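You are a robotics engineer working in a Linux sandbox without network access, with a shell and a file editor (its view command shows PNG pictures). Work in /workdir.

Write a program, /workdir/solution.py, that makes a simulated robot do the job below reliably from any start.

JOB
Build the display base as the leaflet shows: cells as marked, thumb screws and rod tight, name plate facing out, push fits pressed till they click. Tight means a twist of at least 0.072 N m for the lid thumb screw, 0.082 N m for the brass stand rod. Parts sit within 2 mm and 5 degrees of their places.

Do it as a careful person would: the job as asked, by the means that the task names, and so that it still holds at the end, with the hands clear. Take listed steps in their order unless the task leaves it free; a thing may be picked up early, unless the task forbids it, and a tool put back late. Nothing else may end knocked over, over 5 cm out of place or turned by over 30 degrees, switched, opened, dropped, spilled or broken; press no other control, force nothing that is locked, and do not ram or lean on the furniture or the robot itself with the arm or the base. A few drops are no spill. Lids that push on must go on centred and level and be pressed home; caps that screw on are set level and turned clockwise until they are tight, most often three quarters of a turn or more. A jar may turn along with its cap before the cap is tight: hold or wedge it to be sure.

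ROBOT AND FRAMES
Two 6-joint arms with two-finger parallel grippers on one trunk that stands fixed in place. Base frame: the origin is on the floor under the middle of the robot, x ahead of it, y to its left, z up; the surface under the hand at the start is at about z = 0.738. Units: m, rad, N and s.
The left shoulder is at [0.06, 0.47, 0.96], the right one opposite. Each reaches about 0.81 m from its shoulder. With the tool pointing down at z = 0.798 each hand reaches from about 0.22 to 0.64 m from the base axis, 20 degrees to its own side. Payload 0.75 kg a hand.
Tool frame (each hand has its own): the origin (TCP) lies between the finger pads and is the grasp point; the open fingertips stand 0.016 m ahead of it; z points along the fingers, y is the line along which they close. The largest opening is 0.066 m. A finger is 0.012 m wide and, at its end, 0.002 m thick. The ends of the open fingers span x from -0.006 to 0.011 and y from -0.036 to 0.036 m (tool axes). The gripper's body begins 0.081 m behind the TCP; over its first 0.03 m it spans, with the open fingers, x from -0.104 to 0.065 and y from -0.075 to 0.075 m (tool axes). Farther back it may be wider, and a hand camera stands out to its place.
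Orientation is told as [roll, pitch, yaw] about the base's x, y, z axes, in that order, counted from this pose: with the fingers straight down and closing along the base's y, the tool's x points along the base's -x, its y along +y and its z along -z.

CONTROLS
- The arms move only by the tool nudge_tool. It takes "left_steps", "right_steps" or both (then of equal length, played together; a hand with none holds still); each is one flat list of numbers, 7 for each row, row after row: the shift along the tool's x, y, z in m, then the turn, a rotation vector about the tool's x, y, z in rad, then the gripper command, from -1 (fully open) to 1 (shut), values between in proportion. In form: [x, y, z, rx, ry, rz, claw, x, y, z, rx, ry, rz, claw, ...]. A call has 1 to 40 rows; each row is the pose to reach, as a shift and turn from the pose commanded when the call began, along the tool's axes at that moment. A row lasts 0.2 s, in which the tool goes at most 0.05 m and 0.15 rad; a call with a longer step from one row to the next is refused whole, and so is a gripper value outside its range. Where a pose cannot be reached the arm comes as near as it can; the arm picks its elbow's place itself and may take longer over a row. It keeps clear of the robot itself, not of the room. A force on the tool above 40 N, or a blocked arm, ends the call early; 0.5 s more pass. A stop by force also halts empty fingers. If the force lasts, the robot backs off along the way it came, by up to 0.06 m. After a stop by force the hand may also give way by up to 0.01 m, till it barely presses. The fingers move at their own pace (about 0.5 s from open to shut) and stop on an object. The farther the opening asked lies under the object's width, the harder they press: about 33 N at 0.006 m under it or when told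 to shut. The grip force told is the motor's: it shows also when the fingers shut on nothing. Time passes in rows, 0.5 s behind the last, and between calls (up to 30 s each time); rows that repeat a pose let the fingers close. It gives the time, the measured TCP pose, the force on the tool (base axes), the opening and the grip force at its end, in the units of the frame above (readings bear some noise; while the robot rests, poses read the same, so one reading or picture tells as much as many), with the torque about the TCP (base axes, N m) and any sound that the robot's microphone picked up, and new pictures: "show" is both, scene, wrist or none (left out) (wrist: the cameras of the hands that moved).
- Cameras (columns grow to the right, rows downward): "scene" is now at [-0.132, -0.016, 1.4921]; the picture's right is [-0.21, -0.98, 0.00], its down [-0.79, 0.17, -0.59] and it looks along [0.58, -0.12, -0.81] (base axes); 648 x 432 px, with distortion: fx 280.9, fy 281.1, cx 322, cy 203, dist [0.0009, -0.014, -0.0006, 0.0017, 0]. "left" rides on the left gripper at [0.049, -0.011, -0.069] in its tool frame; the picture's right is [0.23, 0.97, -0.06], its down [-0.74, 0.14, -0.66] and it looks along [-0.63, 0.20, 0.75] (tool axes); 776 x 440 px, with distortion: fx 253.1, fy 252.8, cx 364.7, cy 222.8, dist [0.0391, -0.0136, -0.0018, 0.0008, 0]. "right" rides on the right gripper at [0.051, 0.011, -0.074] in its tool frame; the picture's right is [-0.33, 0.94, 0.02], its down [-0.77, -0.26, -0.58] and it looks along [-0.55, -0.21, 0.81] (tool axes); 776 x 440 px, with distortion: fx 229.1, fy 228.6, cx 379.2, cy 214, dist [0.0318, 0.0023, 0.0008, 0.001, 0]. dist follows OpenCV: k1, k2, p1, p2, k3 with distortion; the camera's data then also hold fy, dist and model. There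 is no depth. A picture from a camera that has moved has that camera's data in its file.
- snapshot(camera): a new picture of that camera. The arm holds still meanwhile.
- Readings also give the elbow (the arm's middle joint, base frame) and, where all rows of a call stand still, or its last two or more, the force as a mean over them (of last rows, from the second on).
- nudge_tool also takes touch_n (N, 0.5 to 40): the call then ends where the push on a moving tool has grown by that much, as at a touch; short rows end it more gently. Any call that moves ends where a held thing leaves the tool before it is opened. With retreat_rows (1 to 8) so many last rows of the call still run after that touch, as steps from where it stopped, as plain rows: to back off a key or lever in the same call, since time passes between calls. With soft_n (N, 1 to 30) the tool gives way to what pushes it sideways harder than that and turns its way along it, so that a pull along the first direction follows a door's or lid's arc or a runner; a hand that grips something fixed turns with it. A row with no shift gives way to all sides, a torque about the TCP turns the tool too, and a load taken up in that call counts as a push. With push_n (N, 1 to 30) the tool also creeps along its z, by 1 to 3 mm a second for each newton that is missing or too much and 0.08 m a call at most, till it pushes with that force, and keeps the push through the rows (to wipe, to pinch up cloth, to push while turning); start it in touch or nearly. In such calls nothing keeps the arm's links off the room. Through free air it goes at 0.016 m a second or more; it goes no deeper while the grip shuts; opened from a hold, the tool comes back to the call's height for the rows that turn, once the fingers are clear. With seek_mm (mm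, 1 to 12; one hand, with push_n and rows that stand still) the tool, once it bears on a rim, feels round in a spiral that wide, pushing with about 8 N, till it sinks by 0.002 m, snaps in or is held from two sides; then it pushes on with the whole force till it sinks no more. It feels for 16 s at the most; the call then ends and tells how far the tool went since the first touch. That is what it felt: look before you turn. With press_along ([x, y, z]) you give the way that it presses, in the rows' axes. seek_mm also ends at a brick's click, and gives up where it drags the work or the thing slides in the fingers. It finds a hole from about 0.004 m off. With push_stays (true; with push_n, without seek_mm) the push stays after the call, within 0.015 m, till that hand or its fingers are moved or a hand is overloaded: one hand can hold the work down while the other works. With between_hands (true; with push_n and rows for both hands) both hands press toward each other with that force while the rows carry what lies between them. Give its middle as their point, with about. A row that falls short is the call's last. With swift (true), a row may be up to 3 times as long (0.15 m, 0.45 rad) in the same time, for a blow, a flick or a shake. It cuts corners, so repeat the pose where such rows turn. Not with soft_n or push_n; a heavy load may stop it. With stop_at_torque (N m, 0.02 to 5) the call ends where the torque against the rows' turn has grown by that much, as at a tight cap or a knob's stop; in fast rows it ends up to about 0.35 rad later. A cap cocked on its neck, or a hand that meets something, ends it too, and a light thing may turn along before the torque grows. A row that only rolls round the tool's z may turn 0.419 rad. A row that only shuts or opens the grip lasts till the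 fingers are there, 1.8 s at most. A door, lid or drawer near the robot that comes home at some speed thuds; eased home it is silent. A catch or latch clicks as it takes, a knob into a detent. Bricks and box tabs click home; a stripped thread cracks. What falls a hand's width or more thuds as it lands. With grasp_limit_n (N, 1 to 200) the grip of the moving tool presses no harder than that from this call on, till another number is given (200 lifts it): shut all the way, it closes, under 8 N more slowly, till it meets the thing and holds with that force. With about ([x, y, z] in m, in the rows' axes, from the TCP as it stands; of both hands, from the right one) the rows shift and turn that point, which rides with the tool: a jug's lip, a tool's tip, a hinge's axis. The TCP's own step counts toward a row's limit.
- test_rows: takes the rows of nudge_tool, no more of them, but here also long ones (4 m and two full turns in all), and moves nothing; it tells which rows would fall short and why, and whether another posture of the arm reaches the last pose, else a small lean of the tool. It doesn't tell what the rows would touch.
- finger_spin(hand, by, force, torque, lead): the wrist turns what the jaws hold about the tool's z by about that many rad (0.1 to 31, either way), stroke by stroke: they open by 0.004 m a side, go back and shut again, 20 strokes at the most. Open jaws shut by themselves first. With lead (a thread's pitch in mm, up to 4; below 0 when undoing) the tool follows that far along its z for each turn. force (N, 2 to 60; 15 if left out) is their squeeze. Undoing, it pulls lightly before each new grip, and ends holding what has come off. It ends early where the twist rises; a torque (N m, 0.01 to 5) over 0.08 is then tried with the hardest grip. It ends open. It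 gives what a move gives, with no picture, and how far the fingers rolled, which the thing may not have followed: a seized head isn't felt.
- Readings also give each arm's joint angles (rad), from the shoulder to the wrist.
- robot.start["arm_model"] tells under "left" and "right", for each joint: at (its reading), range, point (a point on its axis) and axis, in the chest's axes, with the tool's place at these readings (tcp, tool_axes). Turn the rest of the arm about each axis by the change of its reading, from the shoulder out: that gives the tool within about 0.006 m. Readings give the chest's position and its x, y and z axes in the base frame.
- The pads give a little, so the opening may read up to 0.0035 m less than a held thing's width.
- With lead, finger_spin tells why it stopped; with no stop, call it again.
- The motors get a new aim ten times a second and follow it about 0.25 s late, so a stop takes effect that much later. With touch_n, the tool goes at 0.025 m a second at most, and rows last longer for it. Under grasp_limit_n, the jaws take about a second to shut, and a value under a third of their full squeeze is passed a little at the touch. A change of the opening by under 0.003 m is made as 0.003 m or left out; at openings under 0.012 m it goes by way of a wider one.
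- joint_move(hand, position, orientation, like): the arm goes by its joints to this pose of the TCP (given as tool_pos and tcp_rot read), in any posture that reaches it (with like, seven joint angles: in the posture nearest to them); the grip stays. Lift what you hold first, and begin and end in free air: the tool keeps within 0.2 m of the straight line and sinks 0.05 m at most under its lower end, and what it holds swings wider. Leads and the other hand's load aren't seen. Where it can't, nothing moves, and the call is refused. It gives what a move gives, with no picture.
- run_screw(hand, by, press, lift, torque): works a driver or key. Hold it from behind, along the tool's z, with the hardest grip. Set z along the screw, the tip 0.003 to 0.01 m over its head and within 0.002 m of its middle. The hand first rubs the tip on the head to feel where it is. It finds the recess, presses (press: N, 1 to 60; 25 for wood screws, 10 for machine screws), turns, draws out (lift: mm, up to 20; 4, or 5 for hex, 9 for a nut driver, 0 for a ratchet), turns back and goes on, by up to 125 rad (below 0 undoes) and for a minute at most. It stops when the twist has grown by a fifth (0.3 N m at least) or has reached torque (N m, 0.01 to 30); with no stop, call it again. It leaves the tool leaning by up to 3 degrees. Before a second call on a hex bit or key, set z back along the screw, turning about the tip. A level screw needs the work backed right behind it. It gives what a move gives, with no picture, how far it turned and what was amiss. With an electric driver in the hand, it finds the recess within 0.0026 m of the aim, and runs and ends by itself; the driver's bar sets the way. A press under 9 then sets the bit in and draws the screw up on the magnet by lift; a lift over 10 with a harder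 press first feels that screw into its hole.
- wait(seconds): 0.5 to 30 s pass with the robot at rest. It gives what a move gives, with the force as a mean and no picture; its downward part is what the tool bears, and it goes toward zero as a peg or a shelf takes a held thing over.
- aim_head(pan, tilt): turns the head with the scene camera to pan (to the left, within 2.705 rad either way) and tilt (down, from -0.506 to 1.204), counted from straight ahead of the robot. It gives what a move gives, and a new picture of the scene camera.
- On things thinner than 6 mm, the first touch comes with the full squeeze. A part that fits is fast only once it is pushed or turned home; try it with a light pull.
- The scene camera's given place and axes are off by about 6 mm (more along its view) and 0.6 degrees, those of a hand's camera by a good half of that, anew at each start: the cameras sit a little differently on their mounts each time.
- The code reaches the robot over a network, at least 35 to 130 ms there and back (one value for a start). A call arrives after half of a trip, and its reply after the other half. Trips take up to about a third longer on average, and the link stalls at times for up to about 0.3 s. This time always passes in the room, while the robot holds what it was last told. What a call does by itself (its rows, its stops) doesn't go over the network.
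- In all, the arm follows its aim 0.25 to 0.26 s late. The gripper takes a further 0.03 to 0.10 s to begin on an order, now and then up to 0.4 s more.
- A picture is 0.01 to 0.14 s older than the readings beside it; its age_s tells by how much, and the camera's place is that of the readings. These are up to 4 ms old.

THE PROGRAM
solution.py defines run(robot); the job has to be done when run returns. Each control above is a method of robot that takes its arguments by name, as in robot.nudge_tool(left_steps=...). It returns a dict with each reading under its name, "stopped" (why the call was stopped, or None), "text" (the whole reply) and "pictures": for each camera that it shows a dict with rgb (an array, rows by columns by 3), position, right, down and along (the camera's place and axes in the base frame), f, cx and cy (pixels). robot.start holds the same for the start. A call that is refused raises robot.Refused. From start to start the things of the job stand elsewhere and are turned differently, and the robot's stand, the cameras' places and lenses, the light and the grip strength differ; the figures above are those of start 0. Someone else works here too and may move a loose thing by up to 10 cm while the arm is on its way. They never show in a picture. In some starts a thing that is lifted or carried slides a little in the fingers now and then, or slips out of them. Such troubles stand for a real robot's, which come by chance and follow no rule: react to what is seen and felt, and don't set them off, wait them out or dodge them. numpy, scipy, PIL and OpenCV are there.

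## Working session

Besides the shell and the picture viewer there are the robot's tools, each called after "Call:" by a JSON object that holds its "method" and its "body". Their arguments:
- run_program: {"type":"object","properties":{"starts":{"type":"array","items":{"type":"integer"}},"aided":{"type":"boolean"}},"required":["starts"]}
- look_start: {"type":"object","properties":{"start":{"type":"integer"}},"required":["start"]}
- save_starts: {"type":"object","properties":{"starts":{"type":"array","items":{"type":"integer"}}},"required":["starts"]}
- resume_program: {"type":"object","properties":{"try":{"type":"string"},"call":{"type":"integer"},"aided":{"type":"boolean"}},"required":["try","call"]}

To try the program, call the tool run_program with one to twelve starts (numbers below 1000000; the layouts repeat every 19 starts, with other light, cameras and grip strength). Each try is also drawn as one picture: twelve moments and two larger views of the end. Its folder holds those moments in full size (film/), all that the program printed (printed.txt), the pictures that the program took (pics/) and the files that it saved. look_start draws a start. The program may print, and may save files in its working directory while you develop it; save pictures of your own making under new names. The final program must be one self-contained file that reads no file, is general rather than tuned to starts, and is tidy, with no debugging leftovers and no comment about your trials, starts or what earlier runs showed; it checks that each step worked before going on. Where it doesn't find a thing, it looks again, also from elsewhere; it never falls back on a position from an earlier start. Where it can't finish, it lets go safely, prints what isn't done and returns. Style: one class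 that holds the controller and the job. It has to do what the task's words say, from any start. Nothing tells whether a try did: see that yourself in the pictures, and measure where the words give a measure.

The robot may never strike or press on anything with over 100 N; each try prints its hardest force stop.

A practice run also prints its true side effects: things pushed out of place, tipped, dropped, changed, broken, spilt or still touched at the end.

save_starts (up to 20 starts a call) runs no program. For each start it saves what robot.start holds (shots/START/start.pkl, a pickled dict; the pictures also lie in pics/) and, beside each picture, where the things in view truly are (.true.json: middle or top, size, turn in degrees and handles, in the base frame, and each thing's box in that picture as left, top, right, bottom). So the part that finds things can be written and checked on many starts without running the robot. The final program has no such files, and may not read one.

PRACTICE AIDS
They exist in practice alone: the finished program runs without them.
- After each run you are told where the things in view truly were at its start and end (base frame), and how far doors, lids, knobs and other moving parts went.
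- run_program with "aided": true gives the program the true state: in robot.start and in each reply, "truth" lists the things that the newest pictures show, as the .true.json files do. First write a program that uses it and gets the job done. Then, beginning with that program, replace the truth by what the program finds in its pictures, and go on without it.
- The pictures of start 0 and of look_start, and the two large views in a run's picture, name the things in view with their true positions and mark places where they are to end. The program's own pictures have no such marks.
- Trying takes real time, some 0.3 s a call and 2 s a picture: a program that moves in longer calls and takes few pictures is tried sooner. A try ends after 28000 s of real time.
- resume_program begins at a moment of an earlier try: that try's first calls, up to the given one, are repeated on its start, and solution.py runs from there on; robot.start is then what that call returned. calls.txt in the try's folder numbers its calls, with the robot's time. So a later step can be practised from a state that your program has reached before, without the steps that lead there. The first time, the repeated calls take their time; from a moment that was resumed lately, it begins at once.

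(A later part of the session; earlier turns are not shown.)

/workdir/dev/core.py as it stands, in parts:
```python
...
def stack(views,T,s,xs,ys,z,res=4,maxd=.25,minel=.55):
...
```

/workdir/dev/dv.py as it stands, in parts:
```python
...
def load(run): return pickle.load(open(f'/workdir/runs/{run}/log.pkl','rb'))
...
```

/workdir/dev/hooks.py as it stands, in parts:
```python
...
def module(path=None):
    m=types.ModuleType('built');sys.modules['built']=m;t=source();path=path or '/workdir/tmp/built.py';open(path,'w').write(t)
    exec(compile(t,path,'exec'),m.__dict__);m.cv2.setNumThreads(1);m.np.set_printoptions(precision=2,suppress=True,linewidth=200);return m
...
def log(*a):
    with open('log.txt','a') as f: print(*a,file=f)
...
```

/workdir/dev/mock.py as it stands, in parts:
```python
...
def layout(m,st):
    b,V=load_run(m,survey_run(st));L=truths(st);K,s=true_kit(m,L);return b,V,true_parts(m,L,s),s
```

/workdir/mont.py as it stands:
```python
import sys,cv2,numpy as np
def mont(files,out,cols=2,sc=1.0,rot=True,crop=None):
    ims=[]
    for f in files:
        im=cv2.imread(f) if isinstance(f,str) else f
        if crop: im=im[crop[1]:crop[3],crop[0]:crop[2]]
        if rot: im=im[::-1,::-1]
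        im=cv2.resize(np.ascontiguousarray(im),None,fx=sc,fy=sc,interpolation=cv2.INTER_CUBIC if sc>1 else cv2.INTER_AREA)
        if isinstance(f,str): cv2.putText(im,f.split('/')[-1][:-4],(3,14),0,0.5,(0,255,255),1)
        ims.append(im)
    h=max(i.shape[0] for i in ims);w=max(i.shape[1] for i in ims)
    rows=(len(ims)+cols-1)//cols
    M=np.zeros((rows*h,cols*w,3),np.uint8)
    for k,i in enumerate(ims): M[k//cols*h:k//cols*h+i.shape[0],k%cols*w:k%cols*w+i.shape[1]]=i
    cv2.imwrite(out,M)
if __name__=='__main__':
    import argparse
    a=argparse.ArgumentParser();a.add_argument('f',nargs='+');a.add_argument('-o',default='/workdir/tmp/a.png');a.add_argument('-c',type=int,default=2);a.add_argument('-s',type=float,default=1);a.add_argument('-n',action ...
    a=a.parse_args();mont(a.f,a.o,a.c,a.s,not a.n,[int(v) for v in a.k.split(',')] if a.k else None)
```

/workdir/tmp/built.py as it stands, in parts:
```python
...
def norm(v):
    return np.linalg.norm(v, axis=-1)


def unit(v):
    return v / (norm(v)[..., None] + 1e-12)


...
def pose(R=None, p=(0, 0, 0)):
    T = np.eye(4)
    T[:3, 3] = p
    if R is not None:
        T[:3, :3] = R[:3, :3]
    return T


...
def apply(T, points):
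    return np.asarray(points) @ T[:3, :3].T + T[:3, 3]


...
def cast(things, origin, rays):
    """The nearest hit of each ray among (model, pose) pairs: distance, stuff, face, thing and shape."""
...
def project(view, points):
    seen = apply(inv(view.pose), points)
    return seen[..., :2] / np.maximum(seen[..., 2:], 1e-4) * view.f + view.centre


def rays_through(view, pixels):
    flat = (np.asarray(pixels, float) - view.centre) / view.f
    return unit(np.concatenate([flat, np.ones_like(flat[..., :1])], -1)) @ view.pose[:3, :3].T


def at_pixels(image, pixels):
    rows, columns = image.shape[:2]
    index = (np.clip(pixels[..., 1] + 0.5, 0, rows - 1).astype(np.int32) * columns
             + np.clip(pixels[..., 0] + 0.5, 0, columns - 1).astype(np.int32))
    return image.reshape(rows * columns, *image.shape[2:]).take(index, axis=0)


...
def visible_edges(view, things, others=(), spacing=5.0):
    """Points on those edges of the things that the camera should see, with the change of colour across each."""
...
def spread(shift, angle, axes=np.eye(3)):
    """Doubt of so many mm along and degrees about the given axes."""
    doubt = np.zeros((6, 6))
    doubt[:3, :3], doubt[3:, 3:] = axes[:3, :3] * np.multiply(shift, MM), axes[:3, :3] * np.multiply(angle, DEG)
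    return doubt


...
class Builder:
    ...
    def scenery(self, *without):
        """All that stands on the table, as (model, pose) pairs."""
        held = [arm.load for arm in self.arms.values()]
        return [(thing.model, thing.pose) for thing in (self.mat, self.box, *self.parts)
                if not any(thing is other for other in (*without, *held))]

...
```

View /workdir/tmp/a.png

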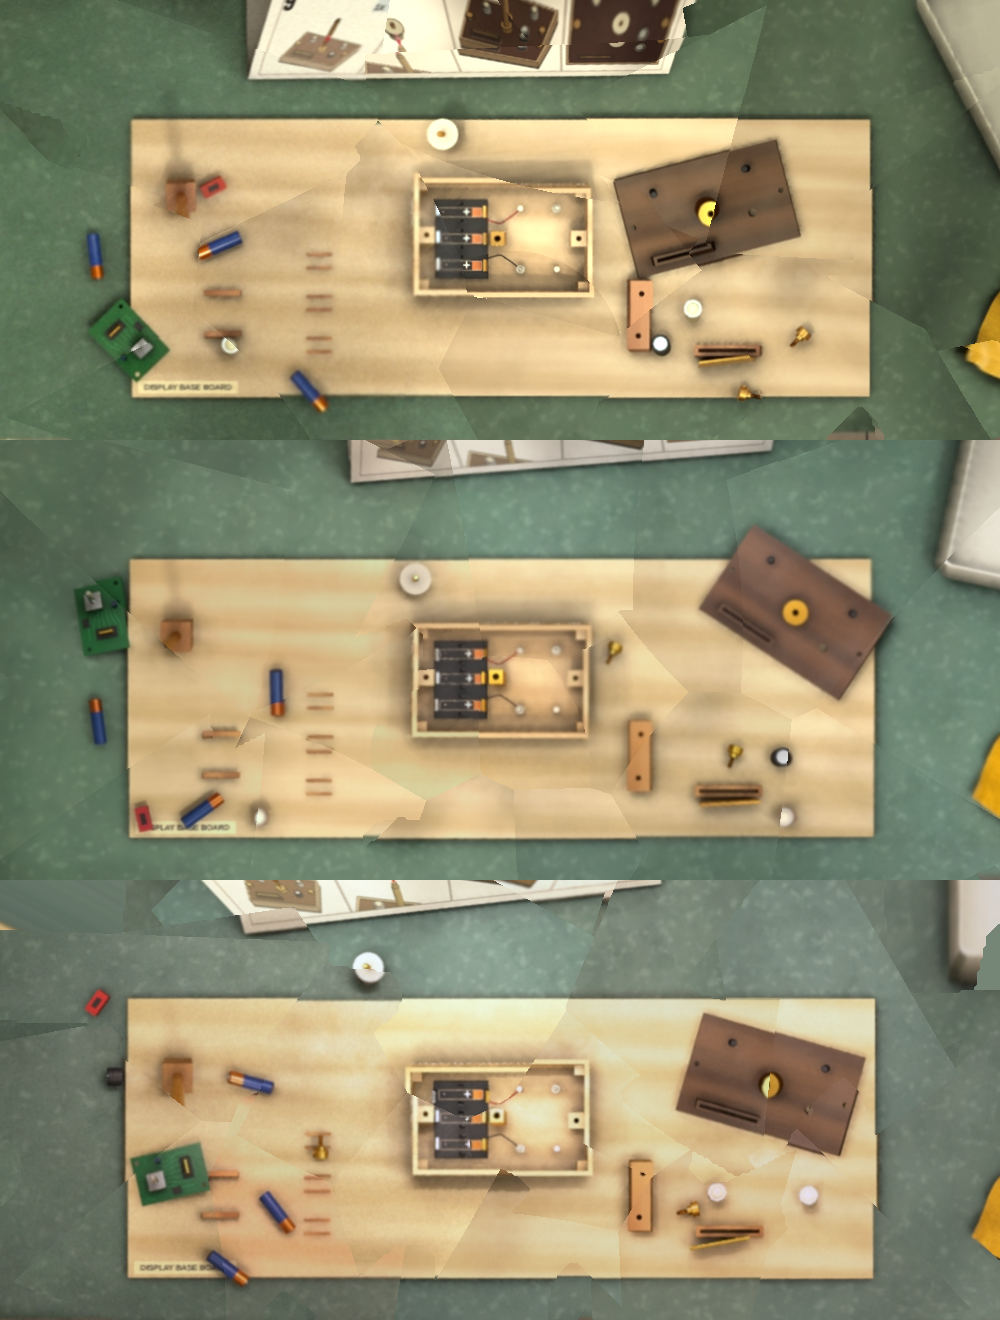

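```bash
cd /workdir && export OMP_NUM_THREADS=1 OPENBLAS_NUM_THREADS=1 && cat > tmp/t5.py <<'E'
import sys;sys.path.insert(0,'/workdir/dev')
from mock import *
m=module();np=m.np;cv2=m.cv2
globals().update({k:v for k,v in vars(m).items() if k[0]!='_'})
U=np.array([1e3,1e3,1e3,57.3,57.3,57.3])
out={};C={}
for st in range(19):
    b,V,P,s=layout(m,st);b.parts=P;line=''
    for p in P:
        mid=(p.model.low+p.model.high)/2;c=apply(p.pose,mid)
        vs=sorted([v for v in V if at_pixels(v.valid,project(v,c)) and cast(v.cover,v.pose[:3,3],unit(c-v.pose[:3,3])[None])[3][0]<0],key=lambda v:norm(v.pose[:3,3]-c))[:6]
        best=None
        Rs=[p.pose[:3,:3]]
        if p.tilt>50: Rs=[rz(a*DEG)@p.pose[:3,:3] for a in range(0,360,30)]
        for R in Rs:
            T=pose(R,c)@pose(p=-mid)
            for k in range(2):
                r=fit(vs,[(p.model,T)],b.scenery(p),c,spread(.8,(6,6,3) if p.kind in('board','screw','cell') else 2),2.5,search=k==0 and p.kind=='board');T=r.move@T
            if not best or r.share>best[0]: best=(r.share,T)
        line+=' %s %.2f/%.1f'%(p.kind[:3],best[0],norm(apply(best[1],mid)-c)*1e3);p.pose=best[1]
    print(st,line,flush=True);out[st]=[(p.kind,p.pose) for p in P]
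    things=[b.mat,b.box,*P]
    for v in V:
        g=np.stack(np.meshgrid(np.arange(0,776,2),np.arange(0,440,2)),-1)
        d,stuff,face,thing,_=(a.reshape(g.shape[:2]) for a in cast(b.scenery()+v.cover,v.pose[:3,3],rays_through(v,g.reshape(-1,2))))
        lab=thing*100+stuff;pure=(ndimage.maximum_filter(lab,3)==ndimage.minimum_filter(lab,3))&(d<.42)&v.valid[::2,::2]
        lg=v.log[::2,::2];ref=np.median(lg[pure&(stuff==STUFF['mat'])],0)
        for l in np.unique(lab[pure]):
            if l//100<len(things):
                x=lg[pure&(lab==l)]-ref;C.setdefault((things[l//100].kind,list(STUFF)[l%100]),[]).append(np.c_[x,np.full(len(x),st)][::len(x)//150+1])
pickle.dump((out,C),open('tmp/gt.pkl','wb'))
for k,x in sorted(C.items()):
    x=np.concatenate(x);f=np.c_[x[:,1],x[:,0]-x[:,1],x[:,2]-x[:,1]]
    per=np.array([np.median(f[x[:,3]==s],0) for s in np.unique(x[:,3])])
    print(k,len(x),np.median(f,0),f.std(0),'between',per.std(0),np.exp(np.median(x[:,:3],0))*(np.array(COLOURS['mat'])+12)-12)
E
time python tmp/t5.py
```

```text
0  lid 0.90/1.2 pla 0.59/2.8 cel 0.87/3.4 cel 0.96/2.1 cel 0.95/1.8 boa 0.87/2.4 fla 0.93/2.6 scr 0.83/1.5 scr 0.80/1.4 cap 0.88/1.6 lam 0.53/0.8 lam 0.71/2.1 rod 0.82/3.2 mou 0.88/2.7
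1  lid 0.87/1.6 pla 0.50/1.0 cel 0.83/0.7 cel 0.92/0.3 cel 0.94/1.1 boa 0.92/0.4 fla 0.95/0.8 scr 0.89/0.8 scr 0.90/1.0 cap 0.85/1.4 lam 0.71/0.9 lam 0.83/0.9 rod 0.72/1.4 mou 0.87/0.8
2  lid 0.88/0.7 pla 0.67/1.7 cel 0.93/1.4 cel 0.96/1.1 cel 0.95/0.6 boa 0.85/0.4 fla 0.97/0.9 scr 0.85/1.8 scr 0.81/1.7 cap 0.88/0.9 lam 0.63/1.1 lam 0.64/1.7 rod 0.85/1.4 mou 0.91/0.7
3  lid 0.90/1.0 pla 0.57/3.9 cel 0.85/1.2 cel 0.93/1.8 cel 0.86/2.7 boa 0.82/2.5 fla 0.94/1.9 scr 0.80/0.6 scr 0.76/1.0 cap 0.88/1.8 lam 0.68/1.8 lam 0.64/1.6 rod 0.82/2.7 mou 0.87/2.2
4  lid 0.89/1.0 pla 0.53/1.3 cel 0.94/0.8 cel 0.94/0.6 cel 0.84/0.6 boa 0.89/0.5 fla 0.97/0.4 scr 0.84/1.9 scr 0.87/1.9 cap 0.93/0.7 lam 0.66/1.7 lam 0.76/1.1 rod 0.87/0.5 mou 0.83/0.9
5  lid 0.91/0.8 pla 0.59/2.8 cel 0.92/1.7 cel 0.93/2.0 cel 0.62/2.1 boa 0.90/1.8 fla 0.95/1.6 scr 0.81/1.2 scr 0.81/1.0 cap 0.88/1.7 lam 0.62/1.1 lam 0.60/1.4 rod 0.87/1.2 mou 0.90/1.4
6  lid 0.88/1.0 pla 0.57/0.6 cel 0.81/2.2 cel 0.97/2.6 cel 0.78/2.1 boa 0.79/2.4 fla 0.90/2.7 scr 0.85/1.6 scr 0.76/2.1 cap 0.84/2.0 lam 0.77/2.7 lam 0.81/1.2 rod 0.89/2.1 mou 0.88/1.4
7  lid 0.85/1.0 pla 0.62/1.0 cel 0.92/1.3 cel 0.97/1.6 cel 0.94/1.6 boa 0.87/1.5 fla 0.95/1.3 scr 0.76/1.0 scr 0.79/1.0 cap 0.81/1.7 lam 0.69/0.8 lam 0.59/1.0 rod 0.85/0.9 mou 0.91/0.9
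8  lid 0.91/1.4 pla 0.50/1.9 cel 0.90/1.0 cel 0.97/1.4 cel 0.93/1.1 boa 0.89/1.3 fla 0.89/1.9 scr 0.72/1.4 scr 0.74/0.5 cap 0.75/1.7 lam 0.66/0.6 lam 0.74/0.9 rod 0.84/1.9 mou 0.83/1.1
9  lid 0.87/1.5 pla 0.54/0.4 cel 0.92/2.0 cel 0.91/2.9 cel 0.94/1.2 boa 0.89/2.1 fla 0.96/1.7 scr 0.81/1.9 scr 0.75/1.6 cap 0.87/3.1 lam 0.65/1.7 lam 0.69/1.6 rod 0.90/2.9 mou 0.87/2.3
10  lid 0.90/1.4 pla 0.64/5.1 cel 0.93/2.7 cel 0.83/2.9 cel 0.92/1.6 boa 0.92/2.5 fla 0.98/2.3 scr 0.87/2.7 scr 0.74/1.8 cap 0.89/3.1 lam 0.69/1.4 lam 0.71/2.3 rod 0.81/2.9 mou 0.90/1.1
11  lid 0.91/1.2 pla 0.54/1.8 cel 0.93/2.4 cel 0.93/1.7 cel 0.97/1.5 boa 0.89/1.4 fla 0.91/2.6 scr 0.85/1.6 scr 0.85/2.1 cap 0.88/2.2 lam 0.75/2.4 lam 0.70/1.8 rod 0.87/1.8 mou 0.86/0.7
12  lid 0.87/1.6 pla 0.45/2.4 cel 0.95/1.9 cel 0.95/1.7 cel 0.95/1.8 boa 0.87/0.5 fla 0.95/0.1 scr 0.77/0.8 scr 0.83/1.3 cap 0.90/1.6 lam 0.76/0.3 lam 0.71/0.5 rod 0.90/1.3 mou 0.93/1.0
13  lid 0.88/0.2 pla 0.55/3.9 cel 0.99/1.3 cel 0.97/1.1 cel 0.96/1.3 boa 0.89/0.4 fla 0.94/1.2 scr 0.89/1.3 scr 0.86/0.7 cap 0.90/1.1 lam 0.71/1.4 lam 0.62/0.7 rod 0.88/1.5 mou 0.87/0.7
14  lid 0.91/1.3 pla 0.65/1.2 cel 0.90/2.3 cel 0.96/1.4 cel 0.92/1.4 boa 0.91/2.0 fla 0.94/2.1 scr 0.82/1.9 scr 0.82/2.3 cap 0.89/1.3 lam 0.63/0.9 lam 0.67/1.4 rod 0.85/1.9 mou 0.85/2.3
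15  lid 0.83/2.0 pla 0.64/0.9 cel 0.94/2.1 cel 0.91/2.6 cel 0.91/3.1 boa 0.75/2.6 fla 0.97/3.1 scr 0.88/2.3 scr 0.80/0.8 cap 0.89/2.5 lam 0.68/1.8 lam 0.66/2.5 rod 0.89/1.9 mou 0.87/1.5
16  lid 0.90/0.7 pla 0.64/1.8 cel 0.89/1.5 cel 0.94/1.7 cel 0.88/0.9 boa 0.91/1.5 fla 0.88/1.1 scr 0.72/1.4 scr 0.85/1.4 cap 0.70/1.4 lam 0.67/1.1 lam 0.66/1.1 rod 0.81/1.8 mou 0.84/1.5
17  lid 0.93/1.1 pla 0.59/1.6 cel 0.96/0.6 cel 0.95/1.1 cel 0.94/0.9 boa 0.88/0.6 fla 0.97/1.5 scr 0.82/0.7 scr 0.84/0.8 cap 0.88/1.0 lam 0.65/0.7 lam 0.71/1.2 rod 0.88/0.6 mou 0.88/0.3
18  lid 0.89/2.5 pla 0.57/5.4 cel 0.97/2.2 cel 0.96/2.8 cel 0.90/2.5 boa 0.89/2.5 fla 0.95/2.8 scr 0.76/1.1 scr 0.81/2.9 cap 0.90/1.4 lam 0.60/2.2 lam 0.53/2.3 rod 0.88/2.1 mou 0.90/1.8
('board', 'black') 458 [-1.21 -0.11  0.22] [0.21 0.08 0.08] between [0.14 0.04 0.04] [47.56 46.83 41.37]
('board', 'brass') 16 [-1.12  0.13 -0.73] [0.36 0.03 0.1 ] between [0.35 0.02 0.01] [73.18 52.56 12.85]
('board', 'green') 13424 [-0.6  -0.67 -0.13] [0.15 0.17 0.11] between [0.07 0.09 0.05] [50.57 96.62 57.91]
('board', 'steel') 4318 [-0.4  -0.12  0.21] [0.36 0.12 0.1 ] between [0.14 0.03 0.02] [125.94 119.62 106.  ]
('box', 'black') 17 [-1.61  0.33 -0.68] [0.18 0.08 0.27] between [0.17 0.08 0.21] [49.67 27.25  2.83]
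('box', 'brass') 3414 [-0.56  0.24 -0.58] [0.43 0.15 0.28] between [0.14 0.06 0.11] [156.7  100.77  33.92]
('box', 'grey') 974 [-0.2  -0.05  0.11] [0.22 0.04 0.04] between [0.09 0.03 0.02] [165.5  148.97 122.36]
('box', 'holder') 25952 [-0.96 -0.06  0.21] [0.32 0.1  0.11] between [0.05 0.03 0.02] [68.83 63.39 58.07]
('box', 'pine') 36299 [-0.33  0.06 -0.04] [0.33 0.06 0.09] between [0.06 0.02 0.03] [163.42 130.18  89.88]
('box', 'unknown') 1722 [-0.73  0.03 -0.02] [0.52 0.17 0.4 ] between [0.17 0.1  0.25] [110.72  83.2   40.45]
('box', 'white') 101 [ 0.13 -0.08  0.15] [0.36 0.07 0.08] between [0.32 0.07 0.06] [222.69 211.68 182.49]
('cap', 'black') 1346 [-1.6  -0.04  0.12] [0.27 0.04 0.07] between [0.18 0.04 0.05] [32.83 27.83 21.24]
('cap', 'grey') 1419 [ 0.11 -0.12  0.24] [0.23 0.06 0.06] between [0.19 0.05 0.04] [212.71 207.17 197.07]
('cell', 'blue') 15724 [-0.9  -0.3   0.68] [0.23 0.07 0.08] between [0.04 0.04 0.03] [ 54.76  68.19 109.82]
('cell', 'copper') 4791 [-0.61  0.4  -0.49] [0.34 0.14 0.25] between [0.07 0.03 0.15] [171.35  95.09  35.44]
('flasher', 'black') 92 [-1.13 -0.01  0.23] [0.14 0.08 0.03] between [0.15 0.11 0.04] [60.7  51.41 48.47]
('flasher', 'red') 1589 [-1.1   0.79  0.12] [0.33 0.14 0.19] between [0.2  0.11 0.15] [158.77  53.79  43.28]
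('lamp', 'chrome') 2576 [-0.35  0.    0.01] [0.15 0.04 0.06] between [0.06 0.03 0.04] [148.41 126.31  91.16]
('lamp', 'white') 2256 [ 0.22 -0.11  0.14] [0.1  0.03 0.06] between [0.08 0.03 0.05] [236.61 233.47 201.45]
('lid', 'black') 352 [-1.14 -0.07  0.21] [0.38 0.09 0.11] between [0.18 0.04 0.03] [53.96 50.72 46.17]
('lid', 'brass') 7581 [-0.18  0.12 -0.53] [0.58 0.16 0.21] between [0.14 0.06 0.11] [202.28 152.12  58.46]
('lid', 'unknown') 62 [-0.64 -0.01  0.05] [0.26 0.04 0.03] between [0.11 0.04 0.02] [108.17  92.34  70.12]
('lid', 'walnut') 26266 [-0.73  0.12  0.06] [0.18 0.05 0.05] between [0.05 0.04 0.03] [111.98  83.4   63.46]
('mat', 'beech') 28925 [-0.33  0.18 -0.12] [0.33 0.05 0.08] between [0.07 0.02 0.03] [181.92 129.16  81.54]
('mat', 'black') 95 [-1.18  0.06  0.02] [0.35 0.14 0.16] between [0.37 0.14 0.17] [62.99 48.45 34.34]
('mat', 'mat') 48197 [ 0.   -0.    0.01] [0.13 0.03 0.03] between [0. 0. 0.] [215.   185.13 135.08]
('mat', 'table') 47992 [-0.5  -0.25  0.13] [0.24 0.1  0.14] between [0.09 0.05 0.04] [ 95.9  108.04  89.45]
('mount', 'brass') 70 [-0.5   0.16 -0.54] [0.24 0.08 0.23] between [0.23 0.07 0.17] [156.71 107.97  41.41]
('mount', 'grey') 9041 [ 0.16 -0.09  0.16] [0.22 0.04 0.06] between [0.08 0.02 0.04] [227.29 219.2  194.25]
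('plate', 'brass') 5214 [-1.01  0.2  -0.52] [0.34 0.07 0.18] between [0.28 0.06 0.16] [90.67 59.98 19.33]
('rod', 'brass') 9250 [-0.69  0.24 -0.7 ] [0.2  0.08 0.28] between [0.05 0.04 0.23] [134.22  87.22  23.5 ]
('screw', 'brass') 4602 [-0.42  0.15 -0.59] [0.34 0.1  0.22] between [0.08 0.04 0.1 ] [161.13 117.31  41.41]
real	1m21.856s
user	1m21.021s
sys	0m0.509s
```

```bash
cd /workdir && export OMP_NUM_THREADS=1 OPENBLAS_NUM_THREADS=1 && cat > dev/off.py <<'E'
"""offline helpers"""
import sys;sys.path.insert(0,'/workdir/dev');sys.path.insert(0,'/workdir')
from mock import *
from mont import mont
m=module()
globals().update({k:v for k,v in vars(m).items() if k[0]!='_'})
U=np.array([1e3,1e3,1e3,57.3,57.3,57.3])
def crop(v,c,half,things=(),others=(),size=300,gamma=1,label='',upright=True):
    """crop round the world point c, half in m"""
    u=project(v,c);h=half*v.f[0]/apply(inv(v.pose),c)[2];k=size/(2*h)
    d=unit(project(v,c+1e-3*UP)-u) if upright else np.array([0,1.])
    R=np.array([[-d[1],d[0]],[-d[0],-d[1]]])
    A=np.c_[k*R,size/2-k*R@u]
    im=cv2.warpAffine(v.rgb[...,::-1].astype(np.float32),A,(size,size),flags=cv2.INTER_CUBIC)
    im=(255*(im.clip(0,255)/255)**gamma).astype(np.uint8)
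    if things:
        for p in visible_edges(v,things,others,max(1.2,6/k)).pixel@A[:,:2].T+A[:,2]: cv2.circle(im,tuple(int(round(x*8)) for x in p),5,(0,255,0),-1,cv2.LINE_AA,3)
    cv2.putText(im,label,(3,13),0,.45,(0,255,255),1)
    return im
def show(ims,cols=4): mont(ims,'/workdir/tmp/a.png',cols,rot=False)
def centre(p): return apply(p.pose,(p.model.low+p.model.high)/2)
def near(V,c,n): return sorted([v for v in V if at_pixels(v.valid,project(v,c)) and cast(v.cover,v.pose[:3,3],unit(c-v.pose[:3,3])[None])[3][0]<0],key=lambda v:norm(v.pose[:3,3]-c))[:n]
def gt(st):
    b,V,P,s=layout(m,st)
    for p,(k,T) in zip(P,pickle.load(open('/workdir/tmp/gt.pkl','rb'))[0][st]): p.pose=T
    return b,V,P
E
cat > tmp/t6.py <<'E'
import sys;sys.path.insert(0,'/workdir/dev')
from off import *
ims=[]
for st in (0,10,18):
    b,V,P=gt(st);p=P[1];c=centre(p)
    for v in near(V,c,5): ims.append(crop(v,c,.045,[(p.model,p.pose)],b.scenery(),280))
show(ims,5)
E
python tmp/t6.py
```

```text
(no output)
```

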